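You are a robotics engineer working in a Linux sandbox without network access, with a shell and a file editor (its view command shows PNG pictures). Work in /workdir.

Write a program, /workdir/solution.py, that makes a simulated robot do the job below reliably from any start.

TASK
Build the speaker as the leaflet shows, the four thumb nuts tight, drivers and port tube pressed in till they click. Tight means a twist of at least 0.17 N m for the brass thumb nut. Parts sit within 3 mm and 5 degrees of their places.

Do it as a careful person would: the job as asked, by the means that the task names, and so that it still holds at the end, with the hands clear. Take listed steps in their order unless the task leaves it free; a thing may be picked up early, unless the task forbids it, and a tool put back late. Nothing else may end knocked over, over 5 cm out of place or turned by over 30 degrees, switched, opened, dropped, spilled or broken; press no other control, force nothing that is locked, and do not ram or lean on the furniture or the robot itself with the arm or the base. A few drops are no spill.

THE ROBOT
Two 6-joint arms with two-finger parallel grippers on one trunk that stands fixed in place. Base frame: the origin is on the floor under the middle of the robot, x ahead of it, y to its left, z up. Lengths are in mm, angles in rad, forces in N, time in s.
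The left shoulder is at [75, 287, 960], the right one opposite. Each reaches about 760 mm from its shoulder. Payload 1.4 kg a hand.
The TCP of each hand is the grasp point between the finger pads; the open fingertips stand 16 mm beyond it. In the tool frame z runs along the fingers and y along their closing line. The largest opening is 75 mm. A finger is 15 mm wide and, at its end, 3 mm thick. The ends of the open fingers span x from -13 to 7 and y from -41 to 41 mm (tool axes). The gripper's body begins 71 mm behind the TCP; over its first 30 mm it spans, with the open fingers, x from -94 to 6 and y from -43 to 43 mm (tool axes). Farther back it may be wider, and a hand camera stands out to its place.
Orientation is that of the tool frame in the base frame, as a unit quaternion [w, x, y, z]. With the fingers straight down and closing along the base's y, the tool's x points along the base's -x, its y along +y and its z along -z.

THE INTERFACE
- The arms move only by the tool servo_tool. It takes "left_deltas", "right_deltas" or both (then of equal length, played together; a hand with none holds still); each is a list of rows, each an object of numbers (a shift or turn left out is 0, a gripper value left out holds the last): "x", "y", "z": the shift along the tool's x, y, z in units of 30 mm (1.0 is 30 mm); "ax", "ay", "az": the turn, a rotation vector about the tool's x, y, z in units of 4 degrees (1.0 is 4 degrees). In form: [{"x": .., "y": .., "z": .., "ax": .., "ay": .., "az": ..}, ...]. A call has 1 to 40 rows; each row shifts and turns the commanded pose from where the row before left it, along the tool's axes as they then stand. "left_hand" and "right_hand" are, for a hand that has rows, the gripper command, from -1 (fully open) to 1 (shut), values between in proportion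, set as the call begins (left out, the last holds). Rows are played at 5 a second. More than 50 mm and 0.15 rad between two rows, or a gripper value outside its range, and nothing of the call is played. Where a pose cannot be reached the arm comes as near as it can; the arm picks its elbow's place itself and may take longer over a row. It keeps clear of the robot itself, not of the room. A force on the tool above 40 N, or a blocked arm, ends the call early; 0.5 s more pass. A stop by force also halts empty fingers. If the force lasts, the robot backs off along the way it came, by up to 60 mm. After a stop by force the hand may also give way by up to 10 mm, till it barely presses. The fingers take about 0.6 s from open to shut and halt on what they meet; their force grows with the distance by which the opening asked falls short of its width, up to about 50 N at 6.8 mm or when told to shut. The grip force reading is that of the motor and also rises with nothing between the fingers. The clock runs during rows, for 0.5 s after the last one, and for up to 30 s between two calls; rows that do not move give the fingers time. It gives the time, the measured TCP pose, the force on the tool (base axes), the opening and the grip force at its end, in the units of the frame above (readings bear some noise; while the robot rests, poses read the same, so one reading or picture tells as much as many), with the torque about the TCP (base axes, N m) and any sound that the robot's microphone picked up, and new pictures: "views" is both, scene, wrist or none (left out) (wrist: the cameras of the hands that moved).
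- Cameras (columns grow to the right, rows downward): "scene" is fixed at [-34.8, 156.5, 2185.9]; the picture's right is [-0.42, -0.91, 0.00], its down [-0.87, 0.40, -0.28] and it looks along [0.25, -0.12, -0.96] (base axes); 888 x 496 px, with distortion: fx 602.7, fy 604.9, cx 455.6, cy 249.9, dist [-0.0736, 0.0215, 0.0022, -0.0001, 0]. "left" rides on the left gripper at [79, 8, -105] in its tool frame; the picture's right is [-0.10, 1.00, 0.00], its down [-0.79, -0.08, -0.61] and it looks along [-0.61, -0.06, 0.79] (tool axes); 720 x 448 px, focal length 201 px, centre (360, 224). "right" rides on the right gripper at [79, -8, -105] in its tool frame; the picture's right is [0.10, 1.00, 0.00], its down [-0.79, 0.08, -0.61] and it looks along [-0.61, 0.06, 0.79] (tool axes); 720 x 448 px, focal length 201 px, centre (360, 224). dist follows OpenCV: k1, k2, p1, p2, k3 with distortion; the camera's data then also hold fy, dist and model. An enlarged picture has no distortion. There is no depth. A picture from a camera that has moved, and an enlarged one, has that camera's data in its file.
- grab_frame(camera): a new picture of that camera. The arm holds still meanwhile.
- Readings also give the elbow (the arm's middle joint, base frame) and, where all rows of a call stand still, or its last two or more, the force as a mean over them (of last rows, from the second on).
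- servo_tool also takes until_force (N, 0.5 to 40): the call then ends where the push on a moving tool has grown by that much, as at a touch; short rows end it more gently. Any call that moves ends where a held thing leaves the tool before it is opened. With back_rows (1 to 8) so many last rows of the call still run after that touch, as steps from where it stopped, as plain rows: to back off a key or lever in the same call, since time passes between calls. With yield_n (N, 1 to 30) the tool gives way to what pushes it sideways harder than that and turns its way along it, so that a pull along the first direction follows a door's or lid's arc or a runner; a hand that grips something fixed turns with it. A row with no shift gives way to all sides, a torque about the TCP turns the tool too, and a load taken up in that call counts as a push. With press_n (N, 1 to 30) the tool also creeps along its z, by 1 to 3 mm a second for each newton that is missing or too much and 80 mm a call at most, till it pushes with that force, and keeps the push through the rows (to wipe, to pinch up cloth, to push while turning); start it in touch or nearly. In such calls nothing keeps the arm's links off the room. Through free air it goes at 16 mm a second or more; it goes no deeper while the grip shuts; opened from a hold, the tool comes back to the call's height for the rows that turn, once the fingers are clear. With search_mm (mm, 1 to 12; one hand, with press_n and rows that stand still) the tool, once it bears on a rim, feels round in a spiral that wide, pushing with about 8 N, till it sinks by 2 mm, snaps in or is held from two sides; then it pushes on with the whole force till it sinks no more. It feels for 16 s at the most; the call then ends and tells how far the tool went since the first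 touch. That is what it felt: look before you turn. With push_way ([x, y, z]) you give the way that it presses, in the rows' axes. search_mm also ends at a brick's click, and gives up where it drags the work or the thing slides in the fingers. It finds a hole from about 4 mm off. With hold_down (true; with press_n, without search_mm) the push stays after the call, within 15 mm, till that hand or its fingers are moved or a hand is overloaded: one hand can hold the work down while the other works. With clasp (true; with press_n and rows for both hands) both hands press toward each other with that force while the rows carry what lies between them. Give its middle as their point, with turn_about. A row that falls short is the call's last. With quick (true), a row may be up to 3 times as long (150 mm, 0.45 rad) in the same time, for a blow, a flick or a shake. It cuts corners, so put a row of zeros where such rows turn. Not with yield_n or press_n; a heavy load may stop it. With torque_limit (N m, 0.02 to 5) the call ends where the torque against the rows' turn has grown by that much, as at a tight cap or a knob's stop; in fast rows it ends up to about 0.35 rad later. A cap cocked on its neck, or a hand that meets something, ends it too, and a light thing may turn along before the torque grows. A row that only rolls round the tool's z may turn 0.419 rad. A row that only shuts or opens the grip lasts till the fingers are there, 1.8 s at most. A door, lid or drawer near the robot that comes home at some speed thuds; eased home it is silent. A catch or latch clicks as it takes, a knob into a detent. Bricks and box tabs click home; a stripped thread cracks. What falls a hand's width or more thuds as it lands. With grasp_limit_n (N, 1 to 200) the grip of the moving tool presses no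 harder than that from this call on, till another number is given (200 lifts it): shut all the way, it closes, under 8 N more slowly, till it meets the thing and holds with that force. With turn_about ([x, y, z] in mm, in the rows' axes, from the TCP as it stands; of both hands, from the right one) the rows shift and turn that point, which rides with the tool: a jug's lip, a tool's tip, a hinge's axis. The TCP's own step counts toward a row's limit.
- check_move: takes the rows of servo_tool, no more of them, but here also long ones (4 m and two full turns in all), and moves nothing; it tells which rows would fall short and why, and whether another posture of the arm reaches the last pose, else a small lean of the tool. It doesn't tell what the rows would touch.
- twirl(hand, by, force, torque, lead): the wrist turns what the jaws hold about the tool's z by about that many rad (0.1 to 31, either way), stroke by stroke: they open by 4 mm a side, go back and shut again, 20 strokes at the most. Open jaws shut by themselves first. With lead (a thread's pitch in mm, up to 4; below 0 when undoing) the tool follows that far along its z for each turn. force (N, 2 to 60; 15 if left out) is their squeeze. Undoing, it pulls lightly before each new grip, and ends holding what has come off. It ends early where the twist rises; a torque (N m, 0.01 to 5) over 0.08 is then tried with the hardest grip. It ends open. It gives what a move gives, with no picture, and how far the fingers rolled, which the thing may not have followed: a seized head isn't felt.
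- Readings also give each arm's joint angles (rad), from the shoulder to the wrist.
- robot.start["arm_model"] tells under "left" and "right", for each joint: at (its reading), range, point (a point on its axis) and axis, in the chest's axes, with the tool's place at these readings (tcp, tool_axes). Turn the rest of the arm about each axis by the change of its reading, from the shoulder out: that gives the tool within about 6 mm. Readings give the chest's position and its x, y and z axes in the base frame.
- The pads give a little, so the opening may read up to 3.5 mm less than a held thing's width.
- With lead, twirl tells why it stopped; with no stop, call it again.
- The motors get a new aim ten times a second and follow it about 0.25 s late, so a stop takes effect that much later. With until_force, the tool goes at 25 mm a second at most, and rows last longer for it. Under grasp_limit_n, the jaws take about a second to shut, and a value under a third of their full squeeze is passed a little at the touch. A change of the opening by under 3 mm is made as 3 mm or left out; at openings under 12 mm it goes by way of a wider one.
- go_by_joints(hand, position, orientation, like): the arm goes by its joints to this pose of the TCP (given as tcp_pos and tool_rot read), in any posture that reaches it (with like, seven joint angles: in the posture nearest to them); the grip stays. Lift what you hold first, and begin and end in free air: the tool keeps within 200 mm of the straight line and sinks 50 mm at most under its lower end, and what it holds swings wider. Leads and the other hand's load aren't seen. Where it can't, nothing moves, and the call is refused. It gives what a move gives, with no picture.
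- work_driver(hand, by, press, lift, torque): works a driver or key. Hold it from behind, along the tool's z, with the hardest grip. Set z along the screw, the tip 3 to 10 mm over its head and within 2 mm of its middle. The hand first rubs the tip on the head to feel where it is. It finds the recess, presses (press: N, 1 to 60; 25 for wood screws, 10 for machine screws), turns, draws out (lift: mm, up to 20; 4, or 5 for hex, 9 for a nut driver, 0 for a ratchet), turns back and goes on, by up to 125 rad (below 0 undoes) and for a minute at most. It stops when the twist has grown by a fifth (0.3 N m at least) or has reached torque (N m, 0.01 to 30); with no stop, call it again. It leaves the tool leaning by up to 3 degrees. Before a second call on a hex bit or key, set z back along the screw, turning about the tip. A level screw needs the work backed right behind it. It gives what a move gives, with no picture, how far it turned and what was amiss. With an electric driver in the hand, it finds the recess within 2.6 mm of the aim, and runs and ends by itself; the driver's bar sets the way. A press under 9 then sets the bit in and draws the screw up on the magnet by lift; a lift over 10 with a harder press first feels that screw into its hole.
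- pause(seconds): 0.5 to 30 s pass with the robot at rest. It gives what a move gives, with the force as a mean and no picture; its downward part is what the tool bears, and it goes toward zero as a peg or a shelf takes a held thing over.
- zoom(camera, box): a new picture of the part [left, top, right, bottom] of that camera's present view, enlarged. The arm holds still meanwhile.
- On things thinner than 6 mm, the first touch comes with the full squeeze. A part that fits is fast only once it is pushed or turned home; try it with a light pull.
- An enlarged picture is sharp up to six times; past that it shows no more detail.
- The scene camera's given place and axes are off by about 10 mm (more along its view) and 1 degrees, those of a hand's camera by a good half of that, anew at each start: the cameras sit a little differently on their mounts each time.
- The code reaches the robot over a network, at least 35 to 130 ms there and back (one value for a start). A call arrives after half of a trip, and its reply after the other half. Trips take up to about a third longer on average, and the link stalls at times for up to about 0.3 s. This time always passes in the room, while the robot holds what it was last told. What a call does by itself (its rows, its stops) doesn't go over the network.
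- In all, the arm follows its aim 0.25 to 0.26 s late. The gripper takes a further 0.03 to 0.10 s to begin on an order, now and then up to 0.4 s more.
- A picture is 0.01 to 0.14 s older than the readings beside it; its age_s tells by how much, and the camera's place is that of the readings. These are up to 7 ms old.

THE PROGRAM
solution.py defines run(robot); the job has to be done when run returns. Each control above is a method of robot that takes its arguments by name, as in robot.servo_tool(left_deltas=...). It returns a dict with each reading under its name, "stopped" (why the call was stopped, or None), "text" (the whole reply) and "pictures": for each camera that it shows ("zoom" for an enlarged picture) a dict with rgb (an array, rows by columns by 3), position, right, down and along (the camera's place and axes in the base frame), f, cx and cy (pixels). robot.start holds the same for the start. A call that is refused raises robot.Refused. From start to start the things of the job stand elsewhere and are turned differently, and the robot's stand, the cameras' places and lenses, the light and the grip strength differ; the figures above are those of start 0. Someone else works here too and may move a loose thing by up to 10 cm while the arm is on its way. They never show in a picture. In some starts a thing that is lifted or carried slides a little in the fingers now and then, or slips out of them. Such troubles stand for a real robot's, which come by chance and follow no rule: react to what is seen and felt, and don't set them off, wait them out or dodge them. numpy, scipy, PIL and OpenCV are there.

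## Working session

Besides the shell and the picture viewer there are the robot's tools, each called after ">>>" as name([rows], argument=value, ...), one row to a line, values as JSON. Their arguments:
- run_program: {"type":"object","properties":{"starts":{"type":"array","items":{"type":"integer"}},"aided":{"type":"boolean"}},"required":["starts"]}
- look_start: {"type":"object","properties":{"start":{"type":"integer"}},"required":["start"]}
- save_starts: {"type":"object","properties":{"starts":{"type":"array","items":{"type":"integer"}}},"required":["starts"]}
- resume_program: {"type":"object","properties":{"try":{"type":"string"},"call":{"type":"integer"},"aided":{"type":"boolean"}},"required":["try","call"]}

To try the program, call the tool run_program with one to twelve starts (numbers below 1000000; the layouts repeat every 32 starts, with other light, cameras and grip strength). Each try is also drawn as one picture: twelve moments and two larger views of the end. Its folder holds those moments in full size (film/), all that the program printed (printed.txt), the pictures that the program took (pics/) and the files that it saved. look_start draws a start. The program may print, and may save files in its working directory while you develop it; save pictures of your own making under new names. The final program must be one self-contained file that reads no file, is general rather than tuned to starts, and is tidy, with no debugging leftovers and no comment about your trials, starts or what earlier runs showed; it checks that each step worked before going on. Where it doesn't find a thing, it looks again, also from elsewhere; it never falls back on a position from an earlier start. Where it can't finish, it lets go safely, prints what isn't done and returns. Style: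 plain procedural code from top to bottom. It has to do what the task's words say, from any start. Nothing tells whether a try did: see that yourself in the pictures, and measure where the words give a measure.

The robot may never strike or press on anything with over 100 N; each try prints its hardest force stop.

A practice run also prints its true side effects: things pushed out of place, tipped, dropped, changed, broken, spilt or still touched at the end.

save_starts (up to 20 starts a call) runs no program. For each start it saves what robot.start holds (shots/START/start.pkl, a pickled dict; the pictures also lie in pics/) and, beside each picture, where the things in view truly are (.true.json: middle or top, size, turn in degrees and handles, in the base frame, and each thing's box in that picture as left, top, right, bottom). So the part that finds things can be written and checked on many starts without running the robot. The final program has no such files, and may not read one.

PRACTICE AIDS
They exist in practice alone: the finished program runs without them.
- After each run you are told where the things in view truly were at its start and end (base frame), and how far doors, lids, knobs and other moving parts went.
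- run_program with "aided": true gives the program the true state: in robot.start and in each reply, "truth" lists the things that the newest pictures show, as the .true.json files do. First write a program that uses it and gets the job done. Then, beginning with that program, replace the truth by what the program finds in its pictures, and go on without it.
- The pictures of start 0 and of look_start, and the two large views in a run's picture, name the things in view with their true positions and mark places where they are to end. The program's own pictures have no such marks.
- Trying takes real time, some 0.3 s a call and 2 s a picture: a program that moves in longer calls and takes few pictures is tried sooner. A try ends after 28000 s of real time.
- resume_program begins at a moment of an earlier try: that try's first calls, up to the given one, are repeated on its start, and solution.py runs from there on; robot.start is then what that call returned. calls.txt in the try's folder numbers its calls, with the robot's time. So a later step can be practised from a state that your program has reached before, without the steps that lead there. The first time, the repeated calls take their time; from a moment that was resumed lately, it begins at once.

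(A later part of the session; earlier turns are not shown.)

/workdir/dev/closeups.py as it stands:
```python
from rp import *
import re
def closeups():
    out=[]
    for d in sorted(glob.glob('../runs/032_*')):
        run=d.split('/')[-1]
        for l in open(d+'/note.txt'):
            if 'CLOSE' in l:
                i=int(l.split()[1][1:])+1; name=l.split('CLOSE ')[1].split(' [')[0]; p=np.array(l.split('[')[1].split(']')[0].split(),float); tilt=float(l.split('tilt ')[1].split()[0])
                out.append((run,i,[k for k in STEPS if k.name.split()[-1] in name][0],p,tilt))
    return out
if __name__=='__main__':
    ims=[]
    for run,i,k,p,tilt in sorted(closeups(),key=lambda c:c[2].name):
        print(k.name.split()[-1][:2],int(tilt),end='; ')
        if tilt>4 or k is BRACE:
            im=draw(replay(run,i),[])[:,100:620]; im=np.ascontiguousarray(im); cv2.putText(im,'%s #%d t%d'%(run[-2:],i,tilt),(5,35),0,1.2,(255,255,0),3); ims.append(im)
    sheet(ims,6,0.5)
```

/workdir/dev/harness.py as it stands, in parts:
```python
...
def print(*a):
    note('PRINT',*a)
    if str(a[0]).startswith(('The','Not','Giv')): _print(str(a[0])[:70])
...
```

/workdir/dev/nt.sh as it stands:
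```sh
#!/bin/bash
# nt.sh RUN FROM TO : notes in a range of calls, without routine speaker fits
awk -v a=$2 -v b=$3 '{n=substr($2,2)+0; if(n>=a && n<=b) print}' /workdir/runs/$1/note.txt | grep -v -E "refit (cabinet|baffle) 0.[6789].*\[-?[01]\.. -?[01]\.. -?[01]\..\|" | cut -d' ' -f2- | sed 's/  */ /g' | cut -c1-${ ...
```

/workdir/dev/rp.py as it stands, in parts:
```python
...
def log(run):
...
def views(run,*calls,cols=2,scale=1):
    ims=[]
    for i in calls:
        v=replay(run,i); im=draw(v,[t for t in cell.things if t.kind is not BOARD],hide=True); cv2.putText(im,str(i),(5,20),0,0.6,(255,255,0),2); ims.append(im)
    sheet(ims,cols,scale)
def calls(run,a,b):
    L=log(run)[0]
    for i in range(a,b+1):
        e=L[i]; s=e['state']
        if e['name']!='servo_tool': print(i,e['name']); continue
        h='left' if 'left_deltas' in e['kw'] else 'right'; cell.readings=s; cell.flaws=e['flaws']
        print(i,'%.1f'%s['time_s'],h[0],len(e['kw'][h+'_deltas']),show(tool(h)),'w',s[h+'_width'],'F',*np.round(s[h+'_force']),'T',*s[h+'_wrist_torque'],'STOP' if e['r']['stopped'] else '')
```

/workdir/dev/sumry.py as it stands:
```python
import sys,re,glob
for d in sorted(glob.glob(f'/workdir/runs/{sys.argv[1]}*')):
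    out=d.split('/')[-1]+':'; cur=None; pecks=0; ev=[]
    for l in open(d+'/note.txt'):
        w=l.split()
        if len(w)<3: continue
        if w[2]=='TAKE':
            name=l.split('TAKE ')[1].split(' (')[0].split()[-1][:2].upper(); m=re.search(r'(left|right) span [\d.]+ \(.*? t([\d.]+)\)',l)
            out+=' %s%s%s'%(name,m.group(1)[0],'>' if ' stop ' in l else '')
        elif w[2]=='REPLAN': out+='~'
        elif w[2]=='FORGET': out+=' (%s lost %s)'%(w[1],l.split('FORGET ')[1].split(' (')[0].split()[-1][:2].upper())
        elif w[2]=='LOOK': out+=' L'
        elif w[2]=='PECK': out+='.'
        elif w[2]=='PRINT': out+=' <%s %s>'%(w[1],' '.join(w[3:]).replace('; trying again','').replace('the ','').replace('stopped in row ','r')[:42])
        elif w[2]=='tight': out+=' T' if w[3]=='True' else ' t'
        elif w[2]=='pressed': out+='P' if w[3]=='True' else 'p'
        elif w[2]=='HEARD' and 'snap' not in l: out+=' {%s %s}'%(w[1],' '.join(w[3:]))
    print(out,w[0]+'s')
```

```bash
cd /workdir && ls runs | tail -12; cat dev/rp.py; python3 dev/sumry.py 033; cat dev/ed.py
```

```text
032_start54
032_start58
032_start60
032_start62
033_start64
033_start66
033_start75
033_start79
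033_start81
033_start83
033_start85
033_start87
import pickle,glob,cv2,numpy as np
import lib
from lib import *
np.set_printoptions(precision=2, suppress=True, linewidth=220)
KINDS={k.name:k for k in list(vars(lib).values()) if isinstance(k,Record) and hasattr(k,'solids')}
_L={}
def log(run):
    if run not in _L:
        d=f'/workdir/runs/{run}'; L=pickle.load(open(d+'/log.pkl','rb'))
        files=sorted((f for f in glob.glob(d+'/pics/*.png') if not f.split('/')[-1].startswith('000')),key=lambda f:int(f.split('/')[-1].split('_')[0]))
        E=[(i,e) for i,e in enumerate(L) if e['name']!='start' and e['pics']]
        files=files[-len(E):] if E else []
        for (i,e),f in zip(E,files): e['file']=f; e['i']=i
        _L[run]=L,[e for i,e in E]
    return _L[run]
def picture(e):
    p=dict(list(e['pics'].values())[0]); p['rgb']=cv2.imread(e['file'])[:,:,::-1].copy(); return p
def thaw(d):
    cell.lost=[]; cell.bad_grasps=[]; d=pickle.loads(d); vars(cell).update(d); cell.things=[Record(**{'inspected':False,**t,'kind':KINDS[t['kind']]}) for t in d['things']]
    cell.boards=[t for t in cell.things if t.kind is BOARD]; cell.cabinet=([t for t in cell.things if t.kind is CABINET]+[None])[0]
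    cell.held=cell.things[d['heldi']] if d['heldi'] is not None else None
def restore(run,i): thaw(open(f'/workdir/runs/{run}/cp_%03d.pkl'%i,'rb').read())
def replay(run,i,world=True):
    """the view of call i, with the world as it was then"""
    e=log(run)[0][i]; h=e['kw']['camera']
    if world: thaw(e['world'])
    v=make_view(h,picture(e),e['state'][h+'_width']); v.tool=v.pose@inv(true_mount(h,cell.flaws[h]))
    if world and cell.held: cell.held.pose=v.tool@cell.in_hand
    return v
def draw(view,things,im=None,col=(0,255,0),rad=14,hide=False):
    if im is None:
        im=np.ascontiguousarray((np.exp(view.log)-12).clip(0,255).astype('uint8')[:,:,::-1])
        cv2.drawContours(im,cv2.findContours(view.free,cv2.RETR_LIST,cv2.CHAIN_APPROX_NONE)[0],-1,(160,60,0),1)
    for t in things:
        if t.kind.edges is None: continue
        for name,ed in visible_edges(view,t.kind,t.pose,screens(t) if hide else []):
            for q in to_pixels(view,apply(t.pose,ed[:,:3])): cv2.circle(im,(int((q[0]-.5)*16),int((q[1]-.5)*16)),rad,col,-1,cv2.LINE_AA,4)
    return im
def sheet(ims,cols=2,scale=1,name='a.png'):
    ims=[cv2.resize(i,None,fx=scale,fy=scale,interpolation=cv2.INTER_AREA) for i in ims]
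    while len(ims)%cols: ims.append(ims[0]*0)
    cv2.imwrite(name,np.vstack([np.hstack(ims[i:i+cols]) for i in range(0,len(ims),cols)]))
def show(p): return '(%.1f %.1f %.1f y%.1f t%.1f)'%(*p[:3,3],heading(p),np.degrees(np.arccos(np.clip(abs(p[2,2]),-1,1))))
def diff(a,b):
    t=twist_between(a,b); return '[%.1f %.1f %.1f|%.1f %.1f %.1f]'%(*t[:3],*np.degrees(t[3:]))
def views(run,*calls,cols=2,scale=1):
    ims=[]
    for i in calls:
        v=replay(run,i); im=draw(v,[t for t in cell.things if t.kind is not BOARD],hide=True); cv2.putText(im,str(i),(5,20),0,0.6,(255,255,0),2); ims.append(im)
    sheet(ims,cols,scale)
def calls(run,a,b):
    L=log(run)[0]
    for i in range(a,b+1):
        e=L[i]; s=e['state']
        if e['name']!='servo_tool': print(i,e['name']); continue
        h='left' if 'left_deltas' in e['kw'] else 'right'; cell.readings=s; cell.flaws=e['flaws']
        print(i,'%.1f'%s['time_s'],h[0],len(e['kw'][h+'_deltas']),show(tool(h)),'w',s[h+'_width'],'F',*np.round(s[h+'_force']),'T',*s[h+'_wrist_torque'],'STOP' if e['r']['stopped'] else '')
033_start64: CAl CRl. PAl <#74 damping pad is not in hand> (#74 lost PA) L PAl. PAl> (#112 lost PA) <#112 damping pad is not where it was> L PAl... BRl........................ <#267 window brace does not go in> L BRl (#281 lost BR)~ BRl> BRr> <#313 window brace was missed> (#313 lost BR) L (#323 lost BR) <#323 window brace is not where it seemed to be> L BRr> BRl........ BAl. NUl. NUr. NUr> NUl... {#512 thud} (#515 lost NU) <#515 thumb nut is not seen at its place> L NUr> NUl.. (#586 lost NU) <#586 thumb nut is not seen at its place> L NUl> NUr> NUr> NUl........... {#736 thud} <#736 r9 (left hand): force on tool passed its l> L NUl..... {#814 thud} (#816 lost NU) <#816 thumb nut is not seen at its place> L (#819 lost NU)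 (#825 lost NU) <#825 thumb nut is not where it seemed to be> L <#832 a place is out of reach> L <#839 a place is out of reach> L <#846 a place is out of reach> L <#853 a place is out of reach> <#853 DEFEAT it did not work in 14 attempts> <#859 a place is out of reach> L <#866 a place is out of reach> L <#873 a place is out of reach> L <#880 a place is out of reach> L <#887 a place is out of reach> L <#894 a place is out of reach> L <#901 a place is out of reach> L <#908 a place is out of reach> L <#915 a place is out of reach> L <#922 a place is out of reach> L <#929 a place is out of reach> L <#936 a place is out of reach> L <#943 a place is out of reach> L <#950 a place is out of reach> <#950 DEFEAT it did not work in 14 attempts> WOr {#961 thud} <#964 woofer is not in hand> (#964 lost WO) L (#975 lost WO) <#975 woofer is not where it seemed to be> L (#984 lost WO) <#984 woofer is not where it seemed to be> L WOl> WOl.P WOr> WOl.P TWl <#1106 r7 (left hand): held thing left tool; comm> (#1106 lost TW) L TWl> TWl.P TUr> TUl> TUl......P <#1241 Not done: thumb nut, thumb nut, thumb nut,> 2743s
033_start66: CAl CRl <#54 crossover is not in hand> (#54 lost CR) L L CRl. PAl. <#115 damping pad is off its place> L PAl~ PAl. PAl. <#159 damping pad is off its place> L PAl. BRl <#190 window brace is not in hand> (#190 lost BR) L (#201 lost BR) <#201 window brace is not where it seemed to be> L (#210 lost BR) <#210 window brace is not where it seemed to be> L (#220 lost BR) <#220 window brace is not where it seemed to be> L (#231 lost BR) <#231 window brace is not where it seemed to be> L (#241 lost BR) <#241 window brace is not where it seemed to be> L (#252 lost BR) <#252 window brace is not where it seemed to be> L (#261 lost BR) <#261 window brace is not where it seemed to be>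 L (#271 lost BR) <#271 window brace is not where it seemed to be> L (#280 lost BR) <#280 window brace is not where it seemed to be> L (#289 lost BR) <#289 window brace is not where it seemed to be> L (#298 lost BR) <#298 window brace is not where it seemed to be> L (#307 lost BR) <#307 window brace is not where it seemed to be> L BRl> <#330 DEFEAT it did not work in 14 attempts> BAl.. NUr {#363 thud} <#366 thumb nut is not in hand> (#366 lost NU) L NUr. NUr> NUl... NUr. NUr> NUr> NUl. WOr..P WOr.P TWr <#610 tweeter is not in hand> (#610 lost TW) L (#621 lost TW) <#621 tweeter is not where it seemed to be> L (#630 lost TW) <#630 tweeter is not where it seemed to be> L (#639 lost TW) <#639 tweeter is not where it seemed to be> L (#649 lost TW) <#649 tweeter is not where it seemed to be> L (#659 lost TW) <#659 tweeter is not where it seemed to be> L TWl.P TUr> {#711 thud} <#713 port tube is not in hand> (#713 lost TU) L TUr> TUr... <#767 port tube is off its place> L TUr>~ TUr> <#787 port tube was missed> (#787 lost TU) L (#798 lost TU) <#798 port tube is not where it seemed to be> L (#808 lost TU) <#808 port tube is not where it seemed to be> L (#818 lost TU) <#818 port tube is not where it seemed to be> L L (#842 lost TU) <#842 port tube is not where it seemed to be> L (#851 lost TU) <#851 port tube is not where it seemed to be> L L (#873 lost TU) <#873 port tube is not where it seemed to be> L L (#909 lost TU) <#909 port tube is not where it seemed to be> L L (#919 lost TU) <#919 port tube is not where it seemed to be> L L (#941 lost TU) <#941 port tube is not where it seemed to be> <#941 DEFEAT it did not work in 14 attempts> <#943 DEFEAT a port tube was not found> <#948 Not done: window brace, thumb nut, thumb n> 2789s
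033_start75: CAr CRl {#53 thud} <#56 crossover is not in hand> (#56 lost CR) L CRl. PAl <#96 damping pad is not in hand> (#96 lost PA) L PAl.. <#128 damping pad is off its place> L PAl. PAl. BRl <#187 something is in way at window brace> L BRl <#201 window brace is not in hand> (#201 lost BR) L (#211 lost BR) <#211 window brace is not where it seemed to be> L BRl. BAl..... NUr {#283 thud} <#286 thumb nut is not in hand> (#286 lost NU) L NUr... NUr... NUr..... NUr........................ <#523 thumb nut does not go in> L NUr........................ <#653 thumb nut does not go in> L NUr................... WOr..P WOr.P TWr <#832 tweeter is not in hand> (#832 lost TW) L (#843 lost TW) <#843 tweeter is not where it seemed to be> L (#852 lost TW) <#852 tweeter is not where it seemed to be> L (#861 lost TW) <#861 tweeter is not where it seemed to be> L (#870 lost TW) <#870 tweeter is not where it seemed to be> L <#873 a place is out of reach> L <#876 a place is out of reach> L <#879 a place is out of reach> L <#882 a place is out of reach> L <#885 a place is out of reach> L <#888 a place is out of reach> L <#891 a place is out of reach> L <#894 a place is out of reach> L <#897 a place is out of reach> <#897 DEFEAT it did not work in 14 attempts> <#899 a place is out of reach> L <#902 a place is out of reach> L <#905 a place is out of reach> L <#908 a place is out of reach> L <#911 a place is out of reach> L <#914 a place is out of reach> L <#917 a place is out of reach> L <#920 a place is out of reach> L <#923 a place is out of reach> L <#926 a place is out of reach> L <#929 a place is out of reach> L <#932 a place is out of reach> L <#935 a place is out of reach> L <#938 a place is out of reach> <#938 DEFEAT it did not work in 14 attempts> TUr> TUr...P <#989 Not done: thumb nut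, thumb nut, thumb nut,> 2017s
033_start79: L CAl CRl <#56 crossover is not in hand> (#56 lost CR) L L (#80 lost CR) <#80 crossover is not where it seemed to be> L L (#90 lost CR) <#90 crossover is not where it seemed to be> L L (#112 lost CR) <#112 crossover is not where it seemed to be> L L <#167 DEFEAT a crossover was not found> PAl. <#193 damping pad is off its place> L PAl (#199 lost PA) <#199 damping pad is not where it was> L (#208 lost PA) <#208 damping pad is not where it seemed to be> L (#220 lost PA) <#220 damping pad is not where it seemed to be> L (#229 lost PA) <#229 damping pad is not where it seemed to be> L PAl.... <#278 damping pad has slid in hand> L (#302 lost PA) <#302 damping pad is not where it seemed to be> L (#311 lost PA) <#311 damping pad is not where it seemed to be> L L (#333 lost PA) <#333 damping pad is not where it seemed to be> L <#336 a place is out of reach> L <#339 a place is out of reach> L <#342 a place is out of reach> L <#345 a place is out of reach> L <#348 a place is out of reach> <#348 DEFEAT it did not work in 14 attempts> PAl> PAl. BRl.............. BAl..... NUl> <#521 thumb nut is not in hand> (#521 lost NU) L NUr.. NUr.. NUr. NUr> NUr> NUl.. {#693 thud} (#696 lost NU) <#696 thumb nut is not seen at its place> L NUl.. WOr <#739 woofer is not in hand> (#739 lost WO) L (#750 lost WO) <#750 woofer is not where it seemed to be> L (#759 lost WO) <#759 woofer is not where it seemed to be> L (#768 lost WO) <#768 woofer is not where it seemed to be> L L WOr........................ <#936 woofer does not go in> L L WOr> L (#1028 lost WO) <#1028 woofer is not where it seemed to be> L L WOl........................ <#1189 woofer does not go in> L L WOl........................ <#1360 woofer does not go in> L L WOl........................ <#1535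 woofer does not go in> L L WOl........................ <#1703 woofer does not go in> L L WOl........................ <#1874 woofer does not go in> L L WOl.................... <#2028 woofer has slid in hand> L WOl (#2051 lost WO)~ <#2051 DEFEAT it did not work in 14 attempts> WOl........................ <#2157 woofer does not go in> L WOl........................ <#2278 woofer does not go in> L WOl........................ <#2403 woofer does not go in> L WOl............ <#2479 woofer has slid in hand> L WOl........................ <#2599 woofer does not go in> L WOl........................ <#2722 woofer does not go in> L WOl................ <#2811 woofer has slid in hand> L WOl........................ <#2932 woofer does not go in> L WOl........................ <#3049 woofer does not go in> L WOl........................ <#3166 woofer does not go in> L WOl........................ <#3292 woofer does not go in> L WOl.................... <#3397 woofer has slid in hand> L WOl................ <#3488 woofer has slid in hand> L WOl........................ <#3607 woofer does not go in> <#3607 DEFEAT it did not work in 14 attempts> WOl.P TWr.P TUr> <#3690 port tube is not in hand> (#3690 lost TU) L TUr> TUr> TUr.....P <#3785 Not done: crossover, damping pad, thumb nu> 9972s
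033_start81: CRl. PAl <#61 damping pad is not in hand> (#61 lost PA) L PAl. PAr> (#105 lost PA)~ PAr> (#114 lost PA) <#114 damping pad is not where it was> L (#123 lost PA) <#123 damping pad is not where it seemed to be> L (#133 lost PA) <#133 damping pad is not where it seemed to be> L (#145 lost PA) <#145 damping pad is not where it seemed to be> L (#156 lost PA) <#156 damping pad is not where it seemed to be> L (#166 lost PA) <#166 damping pad is not where it seemed to be> L (#176 lost PA) <#176 damping pad is not where it seemed to be> L (#186 lost PA) <#186 damping pad is not where it seemed to be> L (#195 lost PA) <#195 damping pad is not where it seemed to be> L (#204 lost PA) <#204 damping pad is not where it seemed to be> L (#214 lost PA) <#214 damping pad is not where it seemed to be> L (#224 lost PA) <#224 damping pad is not where it seemed to be> L PAl. BRl {#262 thud} <#265 window brace is not in hand> (#265 lost BR) L (#275 lost BR) <#275 window brace is not where it seemed to be> L BRl. BAl. NUr {#328 thud} <#331 thumb nut is not in hand> (#331 lost NU) L (#341 lost NU) <#341 thumb nut is not where it seemed to be> L (#350 lost NU) <#350 thumb nut is not where it seemed to be> L L (#398 lost NU) <#398 thumb nut is not where it seemed to be> L NUr. (#432 lost NU) <#432 thumb nut is not where it seemed to be> L L (#456 lost NU) <#456 thumb nut is not where it seemed to be> L (#467 lost NU) <#467 thumb nut is not where it seemed to be> L L (#491 lost NU) <#491 thumb nut is not where it seemed to be> L L NUr.... NUr........ (#601 lost NU) <#601 thumb nut is not where it seemed to be> L L (#623 lost NU) <#623 thumb nut is not where it seemed to be> L L <#678 DEFEAT a thumb nut was not found> WOr <#692 woofer is not in hand> (#692 lost WO) L (#702 lost WO) <#702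 woofer is not where it seemed to be> L WOr.pppppppppP WOr.P TWr <#872 tweeter is not in hand> (#872 lost TW) L (#883 lost TW) <#883 tweeter is not where it seemed to be> L (#893 lost TW) <#893 tweeter is not where it seemed to be> L (#903 lost TW) <#903 tweeter is not where it seemed to be> L (#913 lost TW) <#913 tweeter is not where it seemed to be> L (#923 lost TW) <#923 tweeter is not where it seemed to be> L (#932 lost TW) <#932 tweeter is not where it seemed to be> L (#941 lost TW) <#941 tweeter is not where it seemed to be> L (#950 lost TW) <#950 tweeter is not where it seemed to be> L (#959 lost TW) <#959 tweeter is not where it seemed to be> L (#968 lost TW) <#968 tweeter is not where it seemed to be> L <#976 r5 (left hand): arm was blocked; commanded> L (#979 lost TW) (#985 lost TW) <#985 tweeter is not where it seemed to be> L (#994 lost TW) <#994 tweeter is not where it seemed to be> <#994 DEFEAT it did not work in 14 attempts> <#996 DEFEAT a tweeter was not found> TUr> <#1008 port tube is not in hand> (#1008 lost TU) L (#1018 lost TU) <#1018 port tube is not where it seemed to be> L TUr> TUr.P <#1074 Not done: thumb nut, thumb nut, thumb nut,> 3270s
033_start83: CAr CRl. PAl <#75 damping pad is not in hand> (#75 lost PA) L (#85 lost PA) <#85 damping pad is not where it seemed to be> L (#95 lost PA) <#95 damping pad is not where it seemed to be> L (#105 lost PA) <#105 damping pad is not where it seemed to be> L (#114 lost PA) <#114 damping pad is not where it seemed to be> L (#124 lost PA) <#124 damping pad is not where it seemed to be> L (#134 lost PA) <#134 damping pad is not where it seemed to be> L PAl. (#169 lost PA) <#169 no way was found to bring a damping pad to> L (#179 lost PA) <#179 damping pad is not where it seemed to be> L PAl.. BRl <#224 window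 brace is not in hand> (#224 lost BR) L (#234 lost BR) <#234 window brace is not where it seemed to be> L BRl> BRl.............. BAl.. NUr <#373 thumb nut is not in hand> (#373 lost NU) L NUr. (#408 lost NU) <#408 thumb nut is not where it seemed to be> L NUr..... NUr. NUr........... WOr <#552 woofer is not in hand> (#552 lost WO) L L <#570 a place is out of reach> L <#574 a place is out of reach> L <#577 a place is out of reach> L <#580 a place is out of reach> L <#583 a place is out of reach> L <#586 a place is out of reach> L <#589 a place is out of reach> L <#592 a place is out of reach> L <#595 a place is out of reach> L <#598 a place is out of reach> L <#601 a place is out of reach> L <#604 a place is out of reach> L <#607 a place is out of reach> <#607 DEFEAT it did not work in 14 attempts> <#609 a place is out of reach> L <#612 a place is out of reach> L <#615 a place is out of reach> L <#618 a place is out of reach> L <#621 a place is out of reach> L <#624 a place is out of reach> L <#627 a place is out of reach> L <#630 a place is out of reach> L <#633 a place is out of reach> L <#636 a place is out of reach> L <#639 a place is out of reach> L <#642 a place is out of reach> L <#645 a place is out of reach> L <#648 a place is out of reach> <#648 DEFEAT it did not work in 14 attempts> <#650 a place is out of reach> L <#653 a place is out of reach> L <#656 a place is out of reach> L <#659 a place is out of reach> L <#662 a place is out of reach> L <#665 a place is out of reach> L <#668 a place is out of reach> L <#671 a place is out of reach> L <#674 a place is out of reach> L <#677 a place is out of reach> L <#680 a place is out of reach> L <#683 a place is out of reach> L <#686 a place is out of reach> L <#689 a place is out of reach> <#689 DEFEAT it did not work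 in 14 attempts> <#691 a place is out of reach> L <#694 a place is out of reach> L <#697 a place is out of reach> L <#700 a place is out of reach> L <#703 a place is out of reach> L <#706 a place is out of reach> L <#709 a place is out of reach> L <#712 a place is out of reach> L <#715 a place is out of reach> L <#718 a place is out of reach> L <#721 a place is out of reach> L <#724 a place is out of reach> L <#727 a place is out of reach> L <#730 a place is out of reach> <#730 DEFEAT it did not work in 14 attempts> TWr> <#743 tweeter is not in hand> (#743 lost TW) L (#753 lost TW) <#753 tweeter is not where it seemed to be> L (#762 lost TW) <#762 tweeter is not where it seemed to be> L <#770 a place is out of reach> L <#773 a place is out of reach> L <#776 a place is out of reach> L <#779 a place is out of reach> L <#782 a place is out of reach> L <#785 a place is out of reach> L <#788 a place is out of reach> L <#791 a place is out of reach> L <#794 a place is out of reach> L <#797 a place is out of reach> L <#800 a place is out of reach> <#800 DEFEAT it did not work in 14 attempts> <#802 a place is out of reach> L <#805 a place is out of reach> L <#808 a place is out of reach> L <#811 a place is out of reach> L <#814 a place is out of reach> L <#817 a place is out of reach> L <#820 a place is out of reach> L <#823 a place is out of reach> L <#826 a place is out of reach> L <#829 a place is out of reach> L <#832 a place is out of reach> L <#835 a place is out of reach> L <#838 a place is out of reach> L <#841 a place is out of reach> <#841 DEFEAT it did not work in 14 attempts> TUr> TUr> TUr.P <#902 Not done: thumb nut, thumb nut, thumb nut,> 1841s
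033_start85: CAr CRr. PAr {#71 thud} <#74 damping pad is not in hand> (#74 lost PA) L PAr <#94 damping pad has slid in hand> L PAr <#120 damping pad has slid in hand> L PAr> PAr. PAl.. BRl.. BAl <#238 baffle is not in hand> (#238 lost BA) L L (#263 lost BA) <#263 baffle is not where it seemed to be> L (#273 lost BA) <#273 baffle is not where it seemed to be> L (#283 lost BA) <#283 baffle is not where it seemed to be> L (#293 lost BA) <#293 baffle is not where it seemed to be> L (#303 lost BA) <#303 baffle is not where it seemed to be> L (#313 lost BA) <#313 baffle is not where it seemed to be> L (#323 lost BA) <#323 baffle is not where it seemed to be> L (#333 lost BA) <#333 baffle is not where it seemed to be> L (#343 lost BA) <#343 baffle is not where it seemed to be> L (#353 lost BA) <#353 baffle is not where it seemed to be> L (#363 lost BA) <#363 baffle is not where it seemed to be> L (#373 lost BA) <#373 baffle is not where it seemed to be> L (#383 lost BA) <#383 baffle is not where it seemed to be> <#383 DEFEAT it did not work in 14 attempts> <#383 Giving up: it did not work in 14 attempts> <#386 Not done: baffle, thumb nut, thumb nut, th> 918s
033_start87: L CAr CRl <#56 crossover is not in hand> (#56 lost CR) L L (#83 lost CR) <#83 crossover is not where it seemed to be> L L (#119 lost CR) <#119 crossover is not where it seemed to be> L (#129 lost CR) <#129 crossover is not where it seemed to be> L L <#185 DEFEAT a crossover was not found> PAl. PAl> PAr. BRl {#252 thud} <#256 window brace is not in hand> (#256 lost BR) L BRl.... BAl.... NUr {#336 thud} <#339 thumb nut is not in hand> (#339 lost NU) L NUr. NUr.. NUr> NUr. NUr..... WOr <#489 woofer is not in hand> (#489 lost WO) L (#500 lost WO) <#500 woofer is not where it seemed to be> L L (#510 lost WO) <#510 woofer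 is not where it seemed to be> L L WOr..P (#580 lost WO) <#580 no way was found to bring a woofer to its > L L (#591 lost WO) <#591 woofer is not where it seemed to be> L L WOl> WOl.....ppppP TWr (#723 lost TW)~ TWr {#737 thud} <#740 tweeter is not in hand> (#740 lost TW) L (#750 lost TW) <#750 tweeter is not where it seemed to be> L (#759 lost TW) <#759 tweeter is not where it seemed to be> L (#768 lost TW) <#768 tweeter is not where it seemed to be> L (#777 lost TW) <#777 tweeter is not where it seemed to be> L (#786 lost TW) <#786 tweeter is not where it seemed to be> L (#795 lost TW) <#795 tweeter is not where it seemed to be> L (#804 lost TW) <#804 tweeter is not where it seemed to be> L (#813 lost TW) <#813 tweeter is not where it seemed to be> L (#822 lost TW) <#822 tweeter is not where it seemed to be> L (#832 lost TW) <#832 tweeter is not where it seemed to be> L (#841 lost TW) <#841 tweeter is not where it seemed to be> L (#850 lost TW) <#850 tweeter is not where it seemed to be> <#850 DEFEAT it did not work in 14 attempts> <#852 DEFEAT a tweeter was not found> TUr> <#866 port tube is not in hand> (#866 lost TU) L L TUr> TUr....P <#948 Not done: crossover, thumb nut, thumb nut,> 2666s
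def sub(f,a,b,new):
    f='/workdir/src/'+f; s=open(f).read(); i=s.index(a); j=s.index(b,i) if b else len(s); open(f,'w').write(s[:i]+new+s[j:])
def rep(f,a,b):
    f='/workdir/src/'+f; s=open(f).read(); assert a in s,(f,a); open(f,'w').write(s.replace(a,b))
```

```bash
cd /workdir/dev && cat > /tmp/q.py <<'E'
from rp import *
for run in ['033_start64','032_start54']:
    L,E=log(run)
    print(run,len(L),[k for k in E[20]['r']][:40], 'truth' in E[20]['r'])
    if 'truth' in E[20]['r']: print(E[20]['r']['truth'])
E
PYTHONPATH=. python3 /tmp/q.py | cut -c1-1800; cat fd.py | head -60; cat cu.py | head -50; du -sh ../runs; df -h /workdir | tail -1
```

```text
from closeups import *
import sys,time
OFF={'50':(3,7,0),'52':(-9,4,0),'54':(-15,10,0),'58':(-4,13,0),'60':(-14,8,0),'62':(-3,-14,0)}
for n in sys.argv[1:]:
    run='032_start'+n; L,E=log(run); c=int(glob.glob(f'../runs/{run}/cp_*')[-1][-7:-4])
    V=[replay(run,e['i']) for e in E if e['i']>c][:12]; restore(run,c); T=[(k,p+OFF[n],t) for r,i,k,p,t in closeups() if r==run]
    cell.lost=[(k.name,p+(40,-50,100)) for k,p,t in T]; old=list(cell.things); t0=time.time()
    for k in missing()[::-1][:0]: pass
    take_stock(V); out=[]
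    for t in cell.things:
        if t not in old:
            d,tt=min([(np.linalg.norm(middle(t)-p),tt) for k,p,tt in T if k is t.kind] or [(999,0)]); out.append('%s d%d t%d/%d'%(t.kind.name[:3],d,tt,180-tilt_of(t.pose)))
    print(n,'%ds'%(time.time()-t0),'; '.join(out),'MISSING',[k.name[:3] for k in missing()],flush=True)
from closeups import *
import time,sys
def true_tilt(k,pose):
    return np.degrees(np.arccos(np.clip(pose[2,2] if k.symmetry is not BOX else abs(pose[2,2]),-1,1)))
ims=[]; OFF={'50':(3,7,0),'52':(-9,4,0),'54':(-15,10,0),'58':(-4,13,0),'60':(-14,8,0),'62':(-3,-14,0)}
for run,i,k,p,tilt in sorted(closeups(),key=lambda c:c[2].name):
    if k is BAFFLE or len(sys.argv)>1 and k.name[:2] not in sys.argv[1:]: continue
    v=replay(run,i); cell.lost=[(k.name,p)]; t=time.time()
    f=recognise([v],k,shift(*p+OFF[run[-2:]]),18,screens())
    e=apply(f.pose,k.middle)-p; tt=tilt if k.symmetry is not BOX else min(tilt,180-tilt); ft=true_tilt(k,f.pose)
    bad=f.share<0.55 or abs(tt-ft)>9
    print(k.name[:3],run[-2:],i,'t%d/%d'%(tt,ft),'%.2f'%f.share,'e%d'%evidence(f),'BAD' if bad else '',end='| ')
    if bad:
        im=np.ascontiguousarray(draw(v,[Record(kind=k,pose=f.pose)],rad=30)[:,100:620]); cv2.putText(im,'%s #%d t%d'%(run[-2:],i,tilt),(5,35),0,1.2,(255,255,0),3); ims.append(im)
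if ims: sheet(ims,5,0.5)
3.4G	../runs
/dev/vda        252G  6.4G   75G   8% /Traceback (most recent call last):
  File "/tmp/q.py", line 1, in <module>
    from rp import *
  File "/workdir/dev/rp.py", line 1, in <module>
    import pickle,glob,cv2,numpy as np
ModuleNotFoundError: No module named 'cv2'
```

```bash
cd /workdir/dev && cp /tmp/q.py q.py && python3 q.py | cut -c1-1500; ls ../runs/033_start64 | grep -v -E "^(ov_|cp_)"; head -c 1500 ../runs/033_start64/printed.txt
```

```text
033_start64 1242 ['stopped', 'text', '4.53 times; it has an f, cx and cy of its own'] False
032_start54 147 ['stopped', 'text', '5.10 times; it has an f, cx and cy of its own', 'truth'] True
[{'name': 'speaker cabinet', 'centre': [425.0, 101.0, 794.0], 'size': [296.0, 110.0, 109.0], 'yaw': -5.0, 'tilt': 0, 'foot_top_z': [740.0, 849.0]}, {'name': 'crossover', 'centre': [381.0, 325.0, 766.0], 'size': [54.0, 52.0, 28.0], 'yaw': -178.0, 'tilt': 9, 'foot_top_z': [748.0, 784.0]}, {'name': 'window brace', 'centre': [465.0, 514.0, 772.0], 'size': [84.0, 9.0, 68.0], 'yaw': -74.0, 'tilt': 73, 'foot_top_z': [752.0, 792.0]}, {'name': 'damping pad', 'centre': [347.0, 499.0, 768.0], 'size': [30.0, 54.0, 40.0], 'yaw': -24.0, 'tilt': 0, 'foot_top_z': [748.0, 788.0]}, {'name': 'damping pad', 'centre': [352.0, 404.0, 763.0], 'size': [30.0, 54.0, 40.0], 'yaw': 163.0, 'tilt': 90, 'foot_top_z': [748.0, 778.0]}, {'name': 'speaker baffle', 'centre': [526.0, 389.0, 768.0], 'size': [280.0, 110.0, 12.0], 'yaw': -97.0, 'tilt': 0, 'foot_top_z': [762.0, 774.0]}, {'name': 'woofer', 'centre': [595.0, -11.0, 760.0], 'size': [58.0, 58.0, 41.0], 'yaw': -151.0, 'tilt': 180, 'foot_top_z': [740.0, 781.0]}, {'name': 'woofer', 'centre': [453.0, -292.0, 771.0], 'size': [58.0, 58.0, 41.0], 'yaw': -125.0, 'tilt': 69, 'foot_top_z':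 [727.0, 814.0]}, {'name': 'tweeter', 'centre': [335.0, -17.0, 753.0], 'size': [42.0, 42.0, 27.0], 'yaw': -10.0, 'tilt': 0, 'foot_top_z': [740.0, 767.0]}, {'name': 'port tube', 'centre': [550.0, -244.0, 765.0], 'size': [38.0, 38.0, 54.0], 'yaw': 164.0, 'tilt': 84, 'foot_top_z': [736.0, 794.0]}, {'name': 'brass thumb nut', 'centre': [417.0, -121.0, 755.0], 'size': [24.0, 24.0, 15
calls.txt
film
film.png
log.pkl
note.txt
pics
printed.txt
solution.py
drop damping pad
#74 the damping pad is not in the hand; trying again
#112 the damping pad is not where it was; trying again
#267 the window brace does not go in; trying again
#313 the window brace was missed; trying again
#323 the window brace is not where it seemed to be; trying again
#515 the thumb nut is not seen at its place; trying again
#736 stopped in row 9 (left hand): the force on the tool passed i
#816 the thumb nut is not seen at its place; trying again
#825 the thumb nut is not where it seemed to be; trying again
#832 a place is out of reach; trying again
#853 DEFEAT it did not work in 14 attempts
#859 a place is out of reach; trying again
#950 DEFEAT it did not work in 14 attempts
drop woofer
#964 the woofer is not in the hand; trying again
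#975 the woofer is not where it seemed to be; trying again
#1106 stopped in row 7 (left hand): the held thing left the tool; 
#1241 Not done: thumb nut, thumb nut, thumb nut, thumb nut
t 2743 real 2641 from 20:59
```

View /workdir/runs/033_start64/pics/000_scene.png

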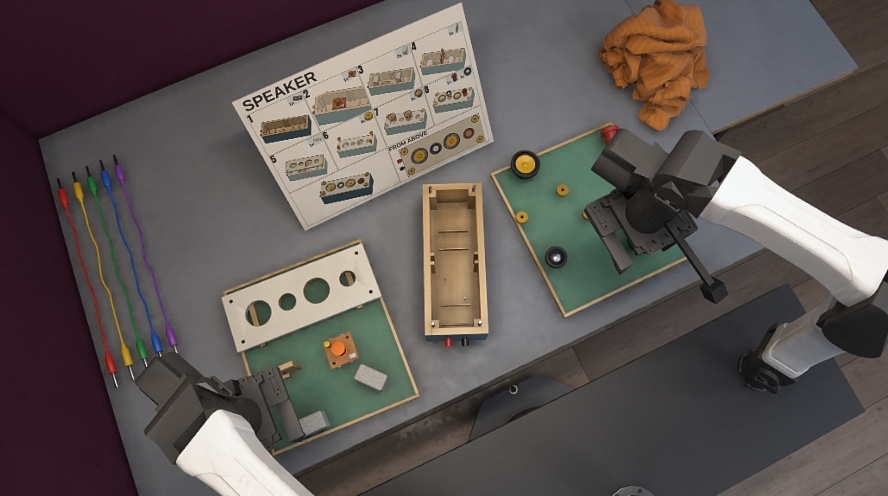

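```bash
cd /workdir && for s in 0 1 2 3 4 5 6 7 8 9 10 11; do ls shots/$s/pics/*scene*.png; done | python3 -c "
import sys,cv2,numpy as np
ims=[cv2.resize(cv2.imread(l.strip()),(444,248),interpolation=cv2.INTER_AREA) for l in sys.stdin]
cv2.imwrite('dev/a.png',np.vstack([np.hstack(ims[i:i+3]) for i in range(0,12,3)]))"; ls shots/3/pics; cat shots/3/pics/000_scene.json | head -40 | tr -d '\n ' | cut -c1-600
```

```text
000_left.json
000_left.png
000_left.true.json
000_right.json
000_right.png
000_right.true.json
000_scene.json
000_scene.png
000_scene.true.json
{"position":[181.1,37.0,1855.5],"right":[-0.0239,-0.9997,0.0],"down":[-0.9844,0.0235,-0.1745],"along":[0.1745,-0.0042,-0.9847],"f":597.8,"cx":455.6,"cy":249.9,"fy":599.9,"dist":[-0.0736,0.0215,0.0022,-0.0001,0],"model":"radial","age_s":0.096}
```

View /workdir/dev/a.png

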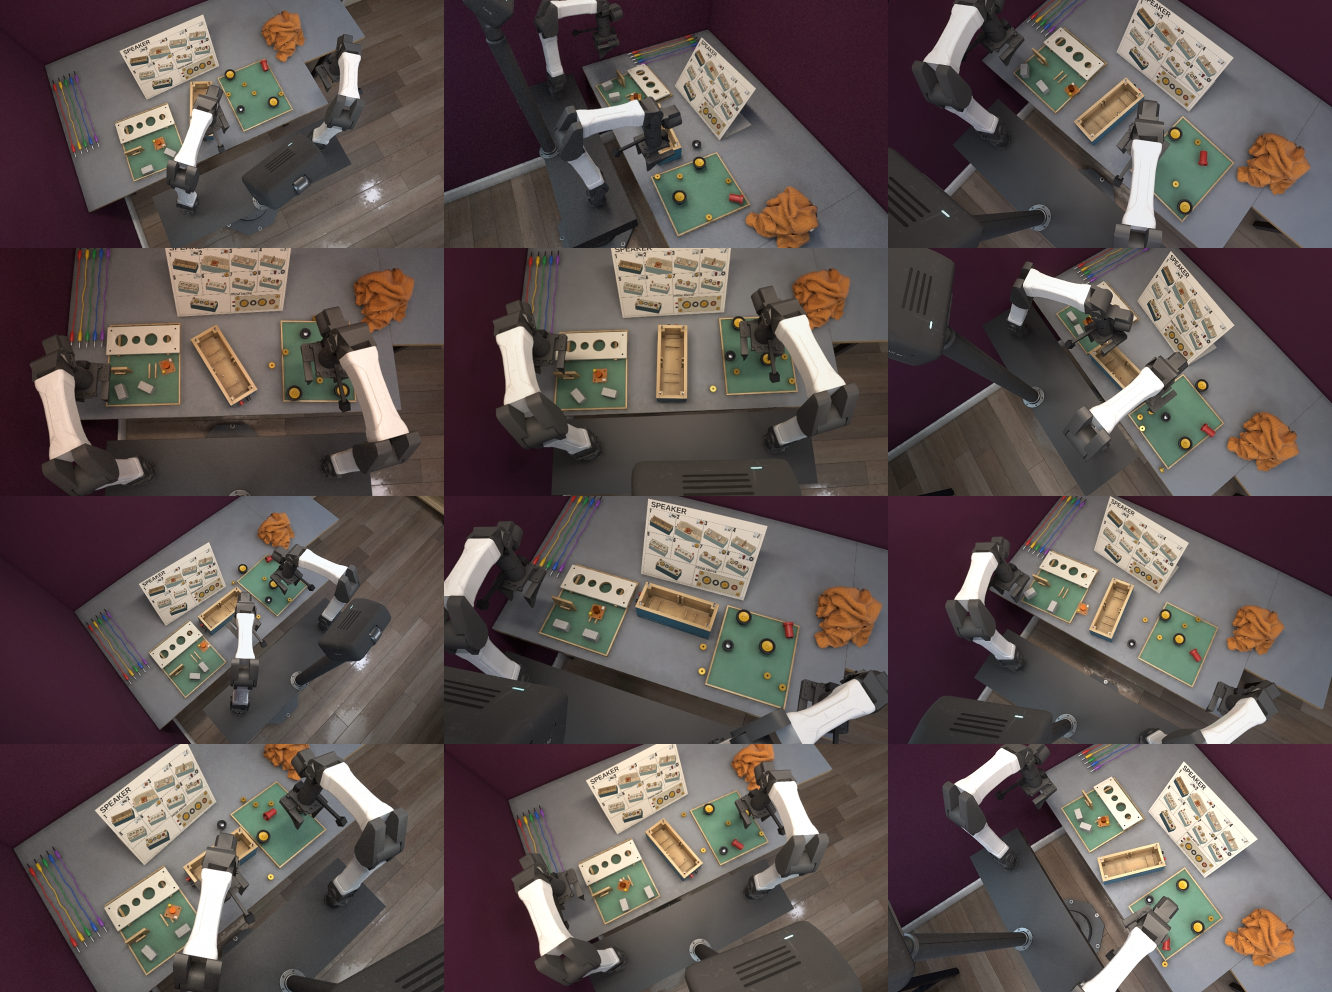

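```bash
cd /workdir/dev && ./nt.sh 033_start79 768 835 130 | grep -v -E "off \[|PECK" | head -40; ./nt.sh 033_start79 820 845 130 | head -12; python3 - <<'E'
from rp import *
L,E=log('033_start79'); c=[e['i'] for e in E if 795<e['i']<835]; print(c)
views('033_start79',*c[-9:],cols=3,scale=0.6)
E
```

```text
#768 refit woofer 0.09 n17 [4.3 -0.5 1.6|-0.4 0.2 -0.3]
#768 refit woofer 0.06 n9 [-4.3 2.1 -3.1|-0.2 0.6 0.6]
#768 refit woofer 0.20 n33 [0.0 0.1 -0.1|-0.4 -0.2 -0.2]
#768 FORGET woofer (606.5 261.2 790.2 y0.0 t0.0)
#768 PRINT the woofer is not where it seemed to be; trying again
#768 GET CLEAR F [0.1 0.2 1.2] T [-0.01 0.03 0.02] w 60.4 g 0.1 
#770 LOOK AGAIN
#771 missing ['woofer']
#771 CHECKPOINT fill woofer real 1907 cpu 397
#771 LOOK AGAIN
#823 missing ['woofer']
#823 INSPECT woofer (493.6 -361.1 788.5 y15.7 t0.9)
#829 refit woofer 0.86 n168 [-4.0 -1.1 -0.9|0.1 0.4 0.4]
#829 refit woofer 0.85 n167 [-3.7 -1.0 -1.1|0.0 0.4 -0.2]
#829 refit woofer 0.85 n168 [0.0 -0.0 -0.0|0.0 0.0 0.2]
#829 inspected (495.7 -358.9 788.8 y-0.3 t0.3) up 1.00
#829 TAKE woofer (495.7 -358.9 788.8 y-0.3 t0.3) right span 58.0 (489.8 -358.9 796.2 y179.7 t29.7) merit 0.33 final (410.0 146.2 8
#832 refit woofer 0.87 n166 [-2.6 0.5 -0.6|0.0 0.3 -1.5]
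#835 taken F [-0.3 0.2 -2.4] T [-0.02 0.02 -0.02] w 56.8 g 60.0 
#823 missing ['woofer']
#823 INSPECT woofer (493.6 -361.1 788.5 y15.7 t0.9)
#829 refit woofer 0.86 n168 [-4.0 -1.1 -0.9|0.1 0.4 0.4]
#829 refit woofer 0.85 n167 [-3.7 -1.0 -1.1|0.0 0.4 -0.2]
#829 refit woofer 0.85 n168 [0.0 -0.0 -0.0|0.0 0.0 0.2]
#829 inspected (495.7 -358.9 788.8 y-0.3 t0.3) up 1.00
#829 TAKE woofer (495.7 -358.9 788.8 y-0.3 t0.3) right span 58.0 (489.8 -358.9 796.2 y179.7 t29.7) merit 0.33 final (410.0 146.2 8
#832 refit woofer 0.87 n166 [-2.6 0.5 -0.6|0.0 0.3 -1.5]
#835 taken F [-0.3 0.2 -2.4] T [-0.02 0.02 -0.02] w 56.8 g 60.0 
#838 refit woofer 0.83 n142 [-0.5 -0.2 0.4|-0.1 0.2 -0.1]
#840 off [-1.1 1.2 34.9|-0.5 -0.4 -0.4] F [ 1. 1. -0.] w 56.8
#841 off [0.4 -0.9 33.5|-0.1 -0.3 -0.1] F [ 1. 2. -1.] w 56.8
[797, 800, 802, 804, 806, 808, 810, 813, 815, 817, 819, 821, 823, 825, 827, 829, 831, 832]
```

View /workdir/dev/a.png

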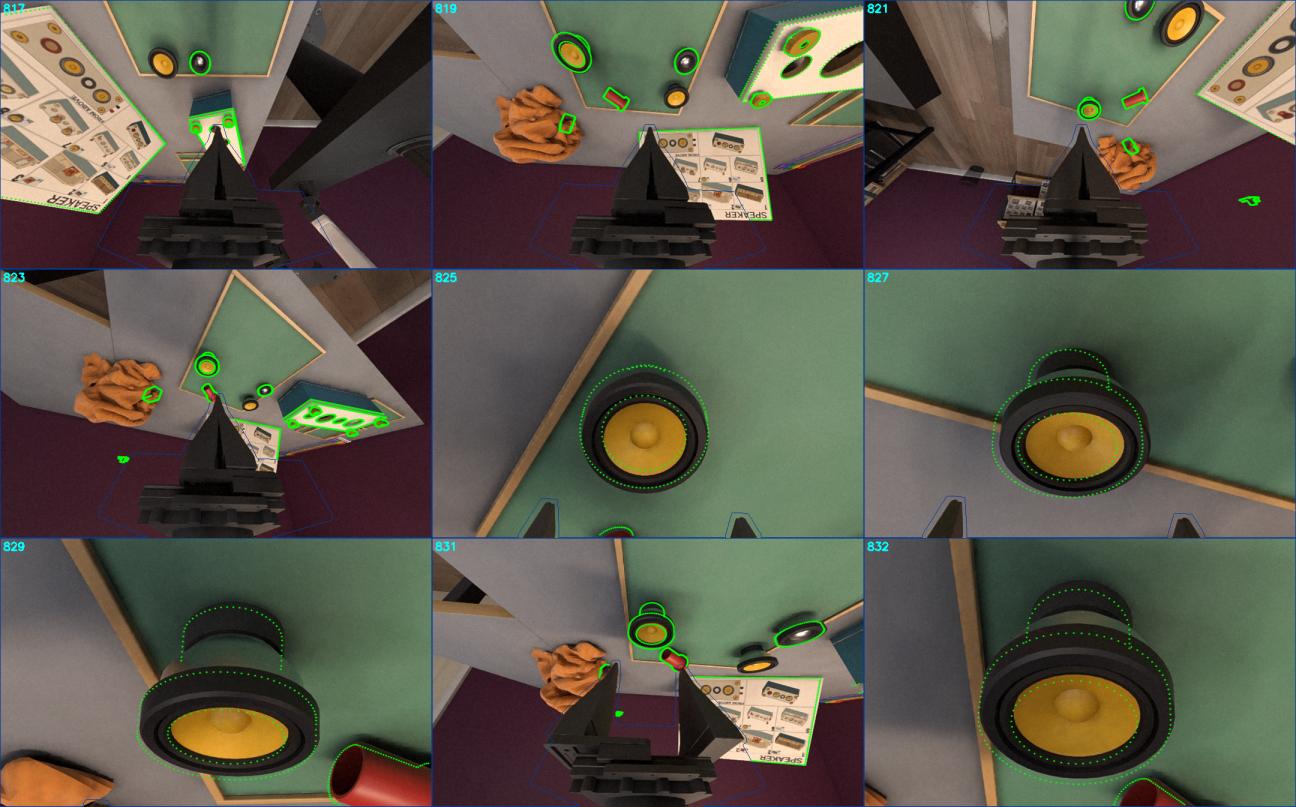

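```bash
cd /workdir/dev && grep -n -E "CHECKPOINT press|pressed|HEARD.*snap" ../runs/033_start81/note.txt | head -14 | cut -c1-90; grep -n -E "CHECKPOINT press|pressed|HEARD.*snap" ../runs/033_start87/note.txt | sed -n 4,16p | cut -c1-90
```

```text
562:2422 #730 CHECKPOINT press woofer real 2483 cpu 787
564:2451 #741 pressed False
565:2451 #741 CHECKPOINT press woofer real 2512 cpu 788
567:2470 #751 pressed False
568:2470 #751 CHECKPOINT press woofer real 2533 cpu 788
570:2488 #761 pressed False
571:2488 #761 CHECKPOINT press woofer real 2555 cpu 788
573:2506 #771 pressed False
574:2506 #771 CHECKPOINT press woofer real 2579 cpu 788
576:2524 #781 pressed False
577:2524 #781 CHECKPOINT press woofer real 2604 cpu 789
579:2542 #791 pressed False
580:2542 #791 CHECKPOINT press woofer real 2625 cpu 789
582:2560 #801 pressed False
461:1951 #673 CHECKPOINT press woofer real 2060 cpu 463
463:1978 #683 pressed False
464:1978 #683 CHECKPOINT press woofer real 2088 cpu 463
466:1996 #693 pressed False
467:1996 #693 CHECKPOINT press woofer real 2115 cpu 464
469:2014 #703 pressed False
470:2014 #703 CHECKPOINT press woofer real 2142 cpu 464
472:2032 #713 pressed False
473:2032 #713 CHECKPOINT press woofer real 2166 cpu 464
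475:2044 #720 HEARD snap
476:2046 #721 pressed True
692:2644 #938 CHECKPOINT press port tube real 2781 cpu 630
694:2656 #944 HEARD snap
```

```bash
cd /workdir/dev && python3 - <<'E'
from rp import *
calls('033_start81',733,741); calls('033_start81',803,809); print(); calls('033_start87',676,683); calls('033_start87',715,721)
E
grep -E "pressed|snap" ../runs/033_start81/note.txt | sed -n 8,12p; ./nt.sh 033_start81 720 742 130 | grep -v PECK
```

```text
733 zoom
734 2439.0 l 9 (356.6 58.7 868.5 y-136.9 t9.8) w 50.1 F 1.0 -0.0 -0.0 T 0.04 0.02 0.03 
735 2441.2 l 8 (354.9 59.7 861.2 y-137.1 t10.1) w 50.4 F -0.0 0.0 12.0 T -0.25 -0.17 0.01 
736 2442.7 l 4 (354.6 59.6 860.3 y-137.1 t9.9) w 50.4 F -0.0 1.0 14.0 T -0.2 -0.17 -0.01 
737 2444.1 l 4 (354.6 59.9 860.0 y-137.1 t9.8) w 50.4 F -2.0 2.0 18.0 T -0.3 -0.28 0.01 
738 2445.5 l 4 (354.6 60.1 859.2 y-137.0 t9.8) w 50.4 F -1.0 1.0 21.0 T -0.31 -0.28 0.0 
739 2447.0 l 4 (352.9 60.7 857.4 y-137.1 t9.7) w 50.4 F -2.0 2.0 25.0 T -0.4 -0.4 -0.02 
740 2448.4 l 4 (351.7 62.1 853.3 y-137.1 t9.5) w 50.4 F -1.0 1.0 27.0 T -0.44 -0.42 -0.03 
741 2451.4 l 12 (355.0 60.5 890.1 y-137.0 t9.6) w 50.1 F 0.0 -0.0 -1.0 T -0.03 0.0 0.01 
803 zoom
804 2565.2 l 9 (356.5 57.5 867.7 y-137.4 t9.7) w 50.1 F 1.0 -0.0 1.0 T 0.03 0.02 0.01 
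805 2567.4 l 8 (354.7 59.0 861.2 y-137.4 t9.7) w 50.7 F 0.0 1.0 11.0 T -0.1 -0.1 0.0 
806 2568.8 l 4 (354.4 59.2 860.3 y-137.3 t9.7) w 50.7 F -2.0 1.0 14.0 T -0.21 -0.2 0.03 
807 2570.3 l 4 (353.8 59.2 859.8 y-137.3 t9.7) w 50.7 F -3.0 2.0 16.0 T -0.23 -0.28 -0.03 
808 2571.7 l 4 (353.9 59.2 859.3 y-137.3 t9.6) w 50.7 F -2.0 1.0 21.0 T -0.34 -0.28 0.03 
809 2573.1 l 4 (352.7 60.5 857.7 y-137.5 t9.4) w 50.7 F -2.0 2.0 24.0 T -0.37 -0.35 0.04 

676 zoom
677 1967.1 r 9 (382.1 -111.1 871.0 y120.9 t10.0) w 50.1 F 0.0 -0.0 1.0 T 0.02 0.02 0.03 
678 1969.6 r 9 (380.5 -113.6 861.1 y120.8 t10.0) w 50.2 F 0.0 -0.0 11.0 T 0.06 -0.16 0.01 
679 1971.0 r 4 (378.7 -112.6 860.3 y121.0 t9.8) w 50.2 F -2.0 -0.0 13.0 T 0.12 -0.16 0.05 
680 1972.4 r 4 (378.9 -113.3 859.2 y120.9 t9.7) w 50.2 F -2.0 -0.0 17.0 T 0.13 -0.27 -0.02 
681 1973.8 r 4 (378.5 -113.4 858.4 y120.9 t9.7) w 50.2 F -1.0 -1.0 20.0 T 0.13 -0.3 0.02 
682 1975.3 r 4 (376.4 -114.1 856.3 y121.1 t9.7) w 50.2 F -1.0 -1.0 24.0 T 0.26 -0.32 0.01 
683 1978.1 r 11 (382.1 -112.7 890.2 y120.8 t10.0) w 50.1 F 0.0 0.0 -1.0 T 0.04 0.02 0.01 
715 zoom
716 2037.2 r 9 (384.0 -112.0 872.0 y120.5 t9.9) w 50.1 F -0.0 0.0 1.0 T -0.03 -0.01 0.01 
717 2039.6 r 9 (380.4 -112.9 861.8 y120.7 t9.9) w 50.1 F 2.0 1.0 11.0 T -0.02 0.04 0.02 
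718 2041.0 r 4 (379.7 -112.4 860.8 y120.8 t10.0) w 50.1 F 1.0 -1.0 14.0 T -0.01 0.04 0.02 
719 2042.4 r 4 (379.6 -113.3 859.3 y120.7 t9.9) w 50.1 F -1.0 -0.0 18.0 T -0.03 -0.02 0.0 
720 2043.8 r 4 (378.7 -113.4 858.3 y121.0 t9.9) w 49.9 F 0.0 -0.0 20.0 T 0.07 -0.09 0.04 
721 2046.5 r 10 (381.2 -112.5 891.0 y120.8 t9.9) w 50.1 F -1.0 -0.0 -1.0 T 0.02 -0.06 0.02 
2578 #811 pressed False
2596 #821 pressed False
2606 #827 HEARD snap
2608 #828 pressed True
2680 #861 HEARD snap
#720 refit woofer 0.79 n108 [0.0 0.2 -0.4|-0.6 0.0 -0.1]
#722 off [-1.9 1.0 40.2|0.5 -0.1 0.1] F [0. 1. 0.] w 56.7
#723 off [0.4 -0.3 36.2|-0.0 0.1 -0.1] F [ 0. 1. -0.] w 56.7
#724 off [-0.8 -0.1 2.6|-0.1 0.1 -0.1] F [ 0. 1. -0.] w 56.7
#725 off [-0.4 0.1 2.7|-0.1 0.2 -0.1] F [ 0. 0. -1.] w 56.7
#725 let go F [ 0. 0. -0.9] T [-0.03 -0.01 0. ] w 56.7 g 51.0 
#730 refit woofer 0.86 n136 [0.3 0.1 0.4|-0.1 -0.1 -0.2]
#730 refit woofer 0.91 n145 [0.2 0.3 0.7|-1.2 -0.3 -0.2]
#730 CHECKPOINT press woofer real 2483 cpu 787
#741 pressed False
#741 CHECKPOINT press woofer real 2512 cpu 788
```

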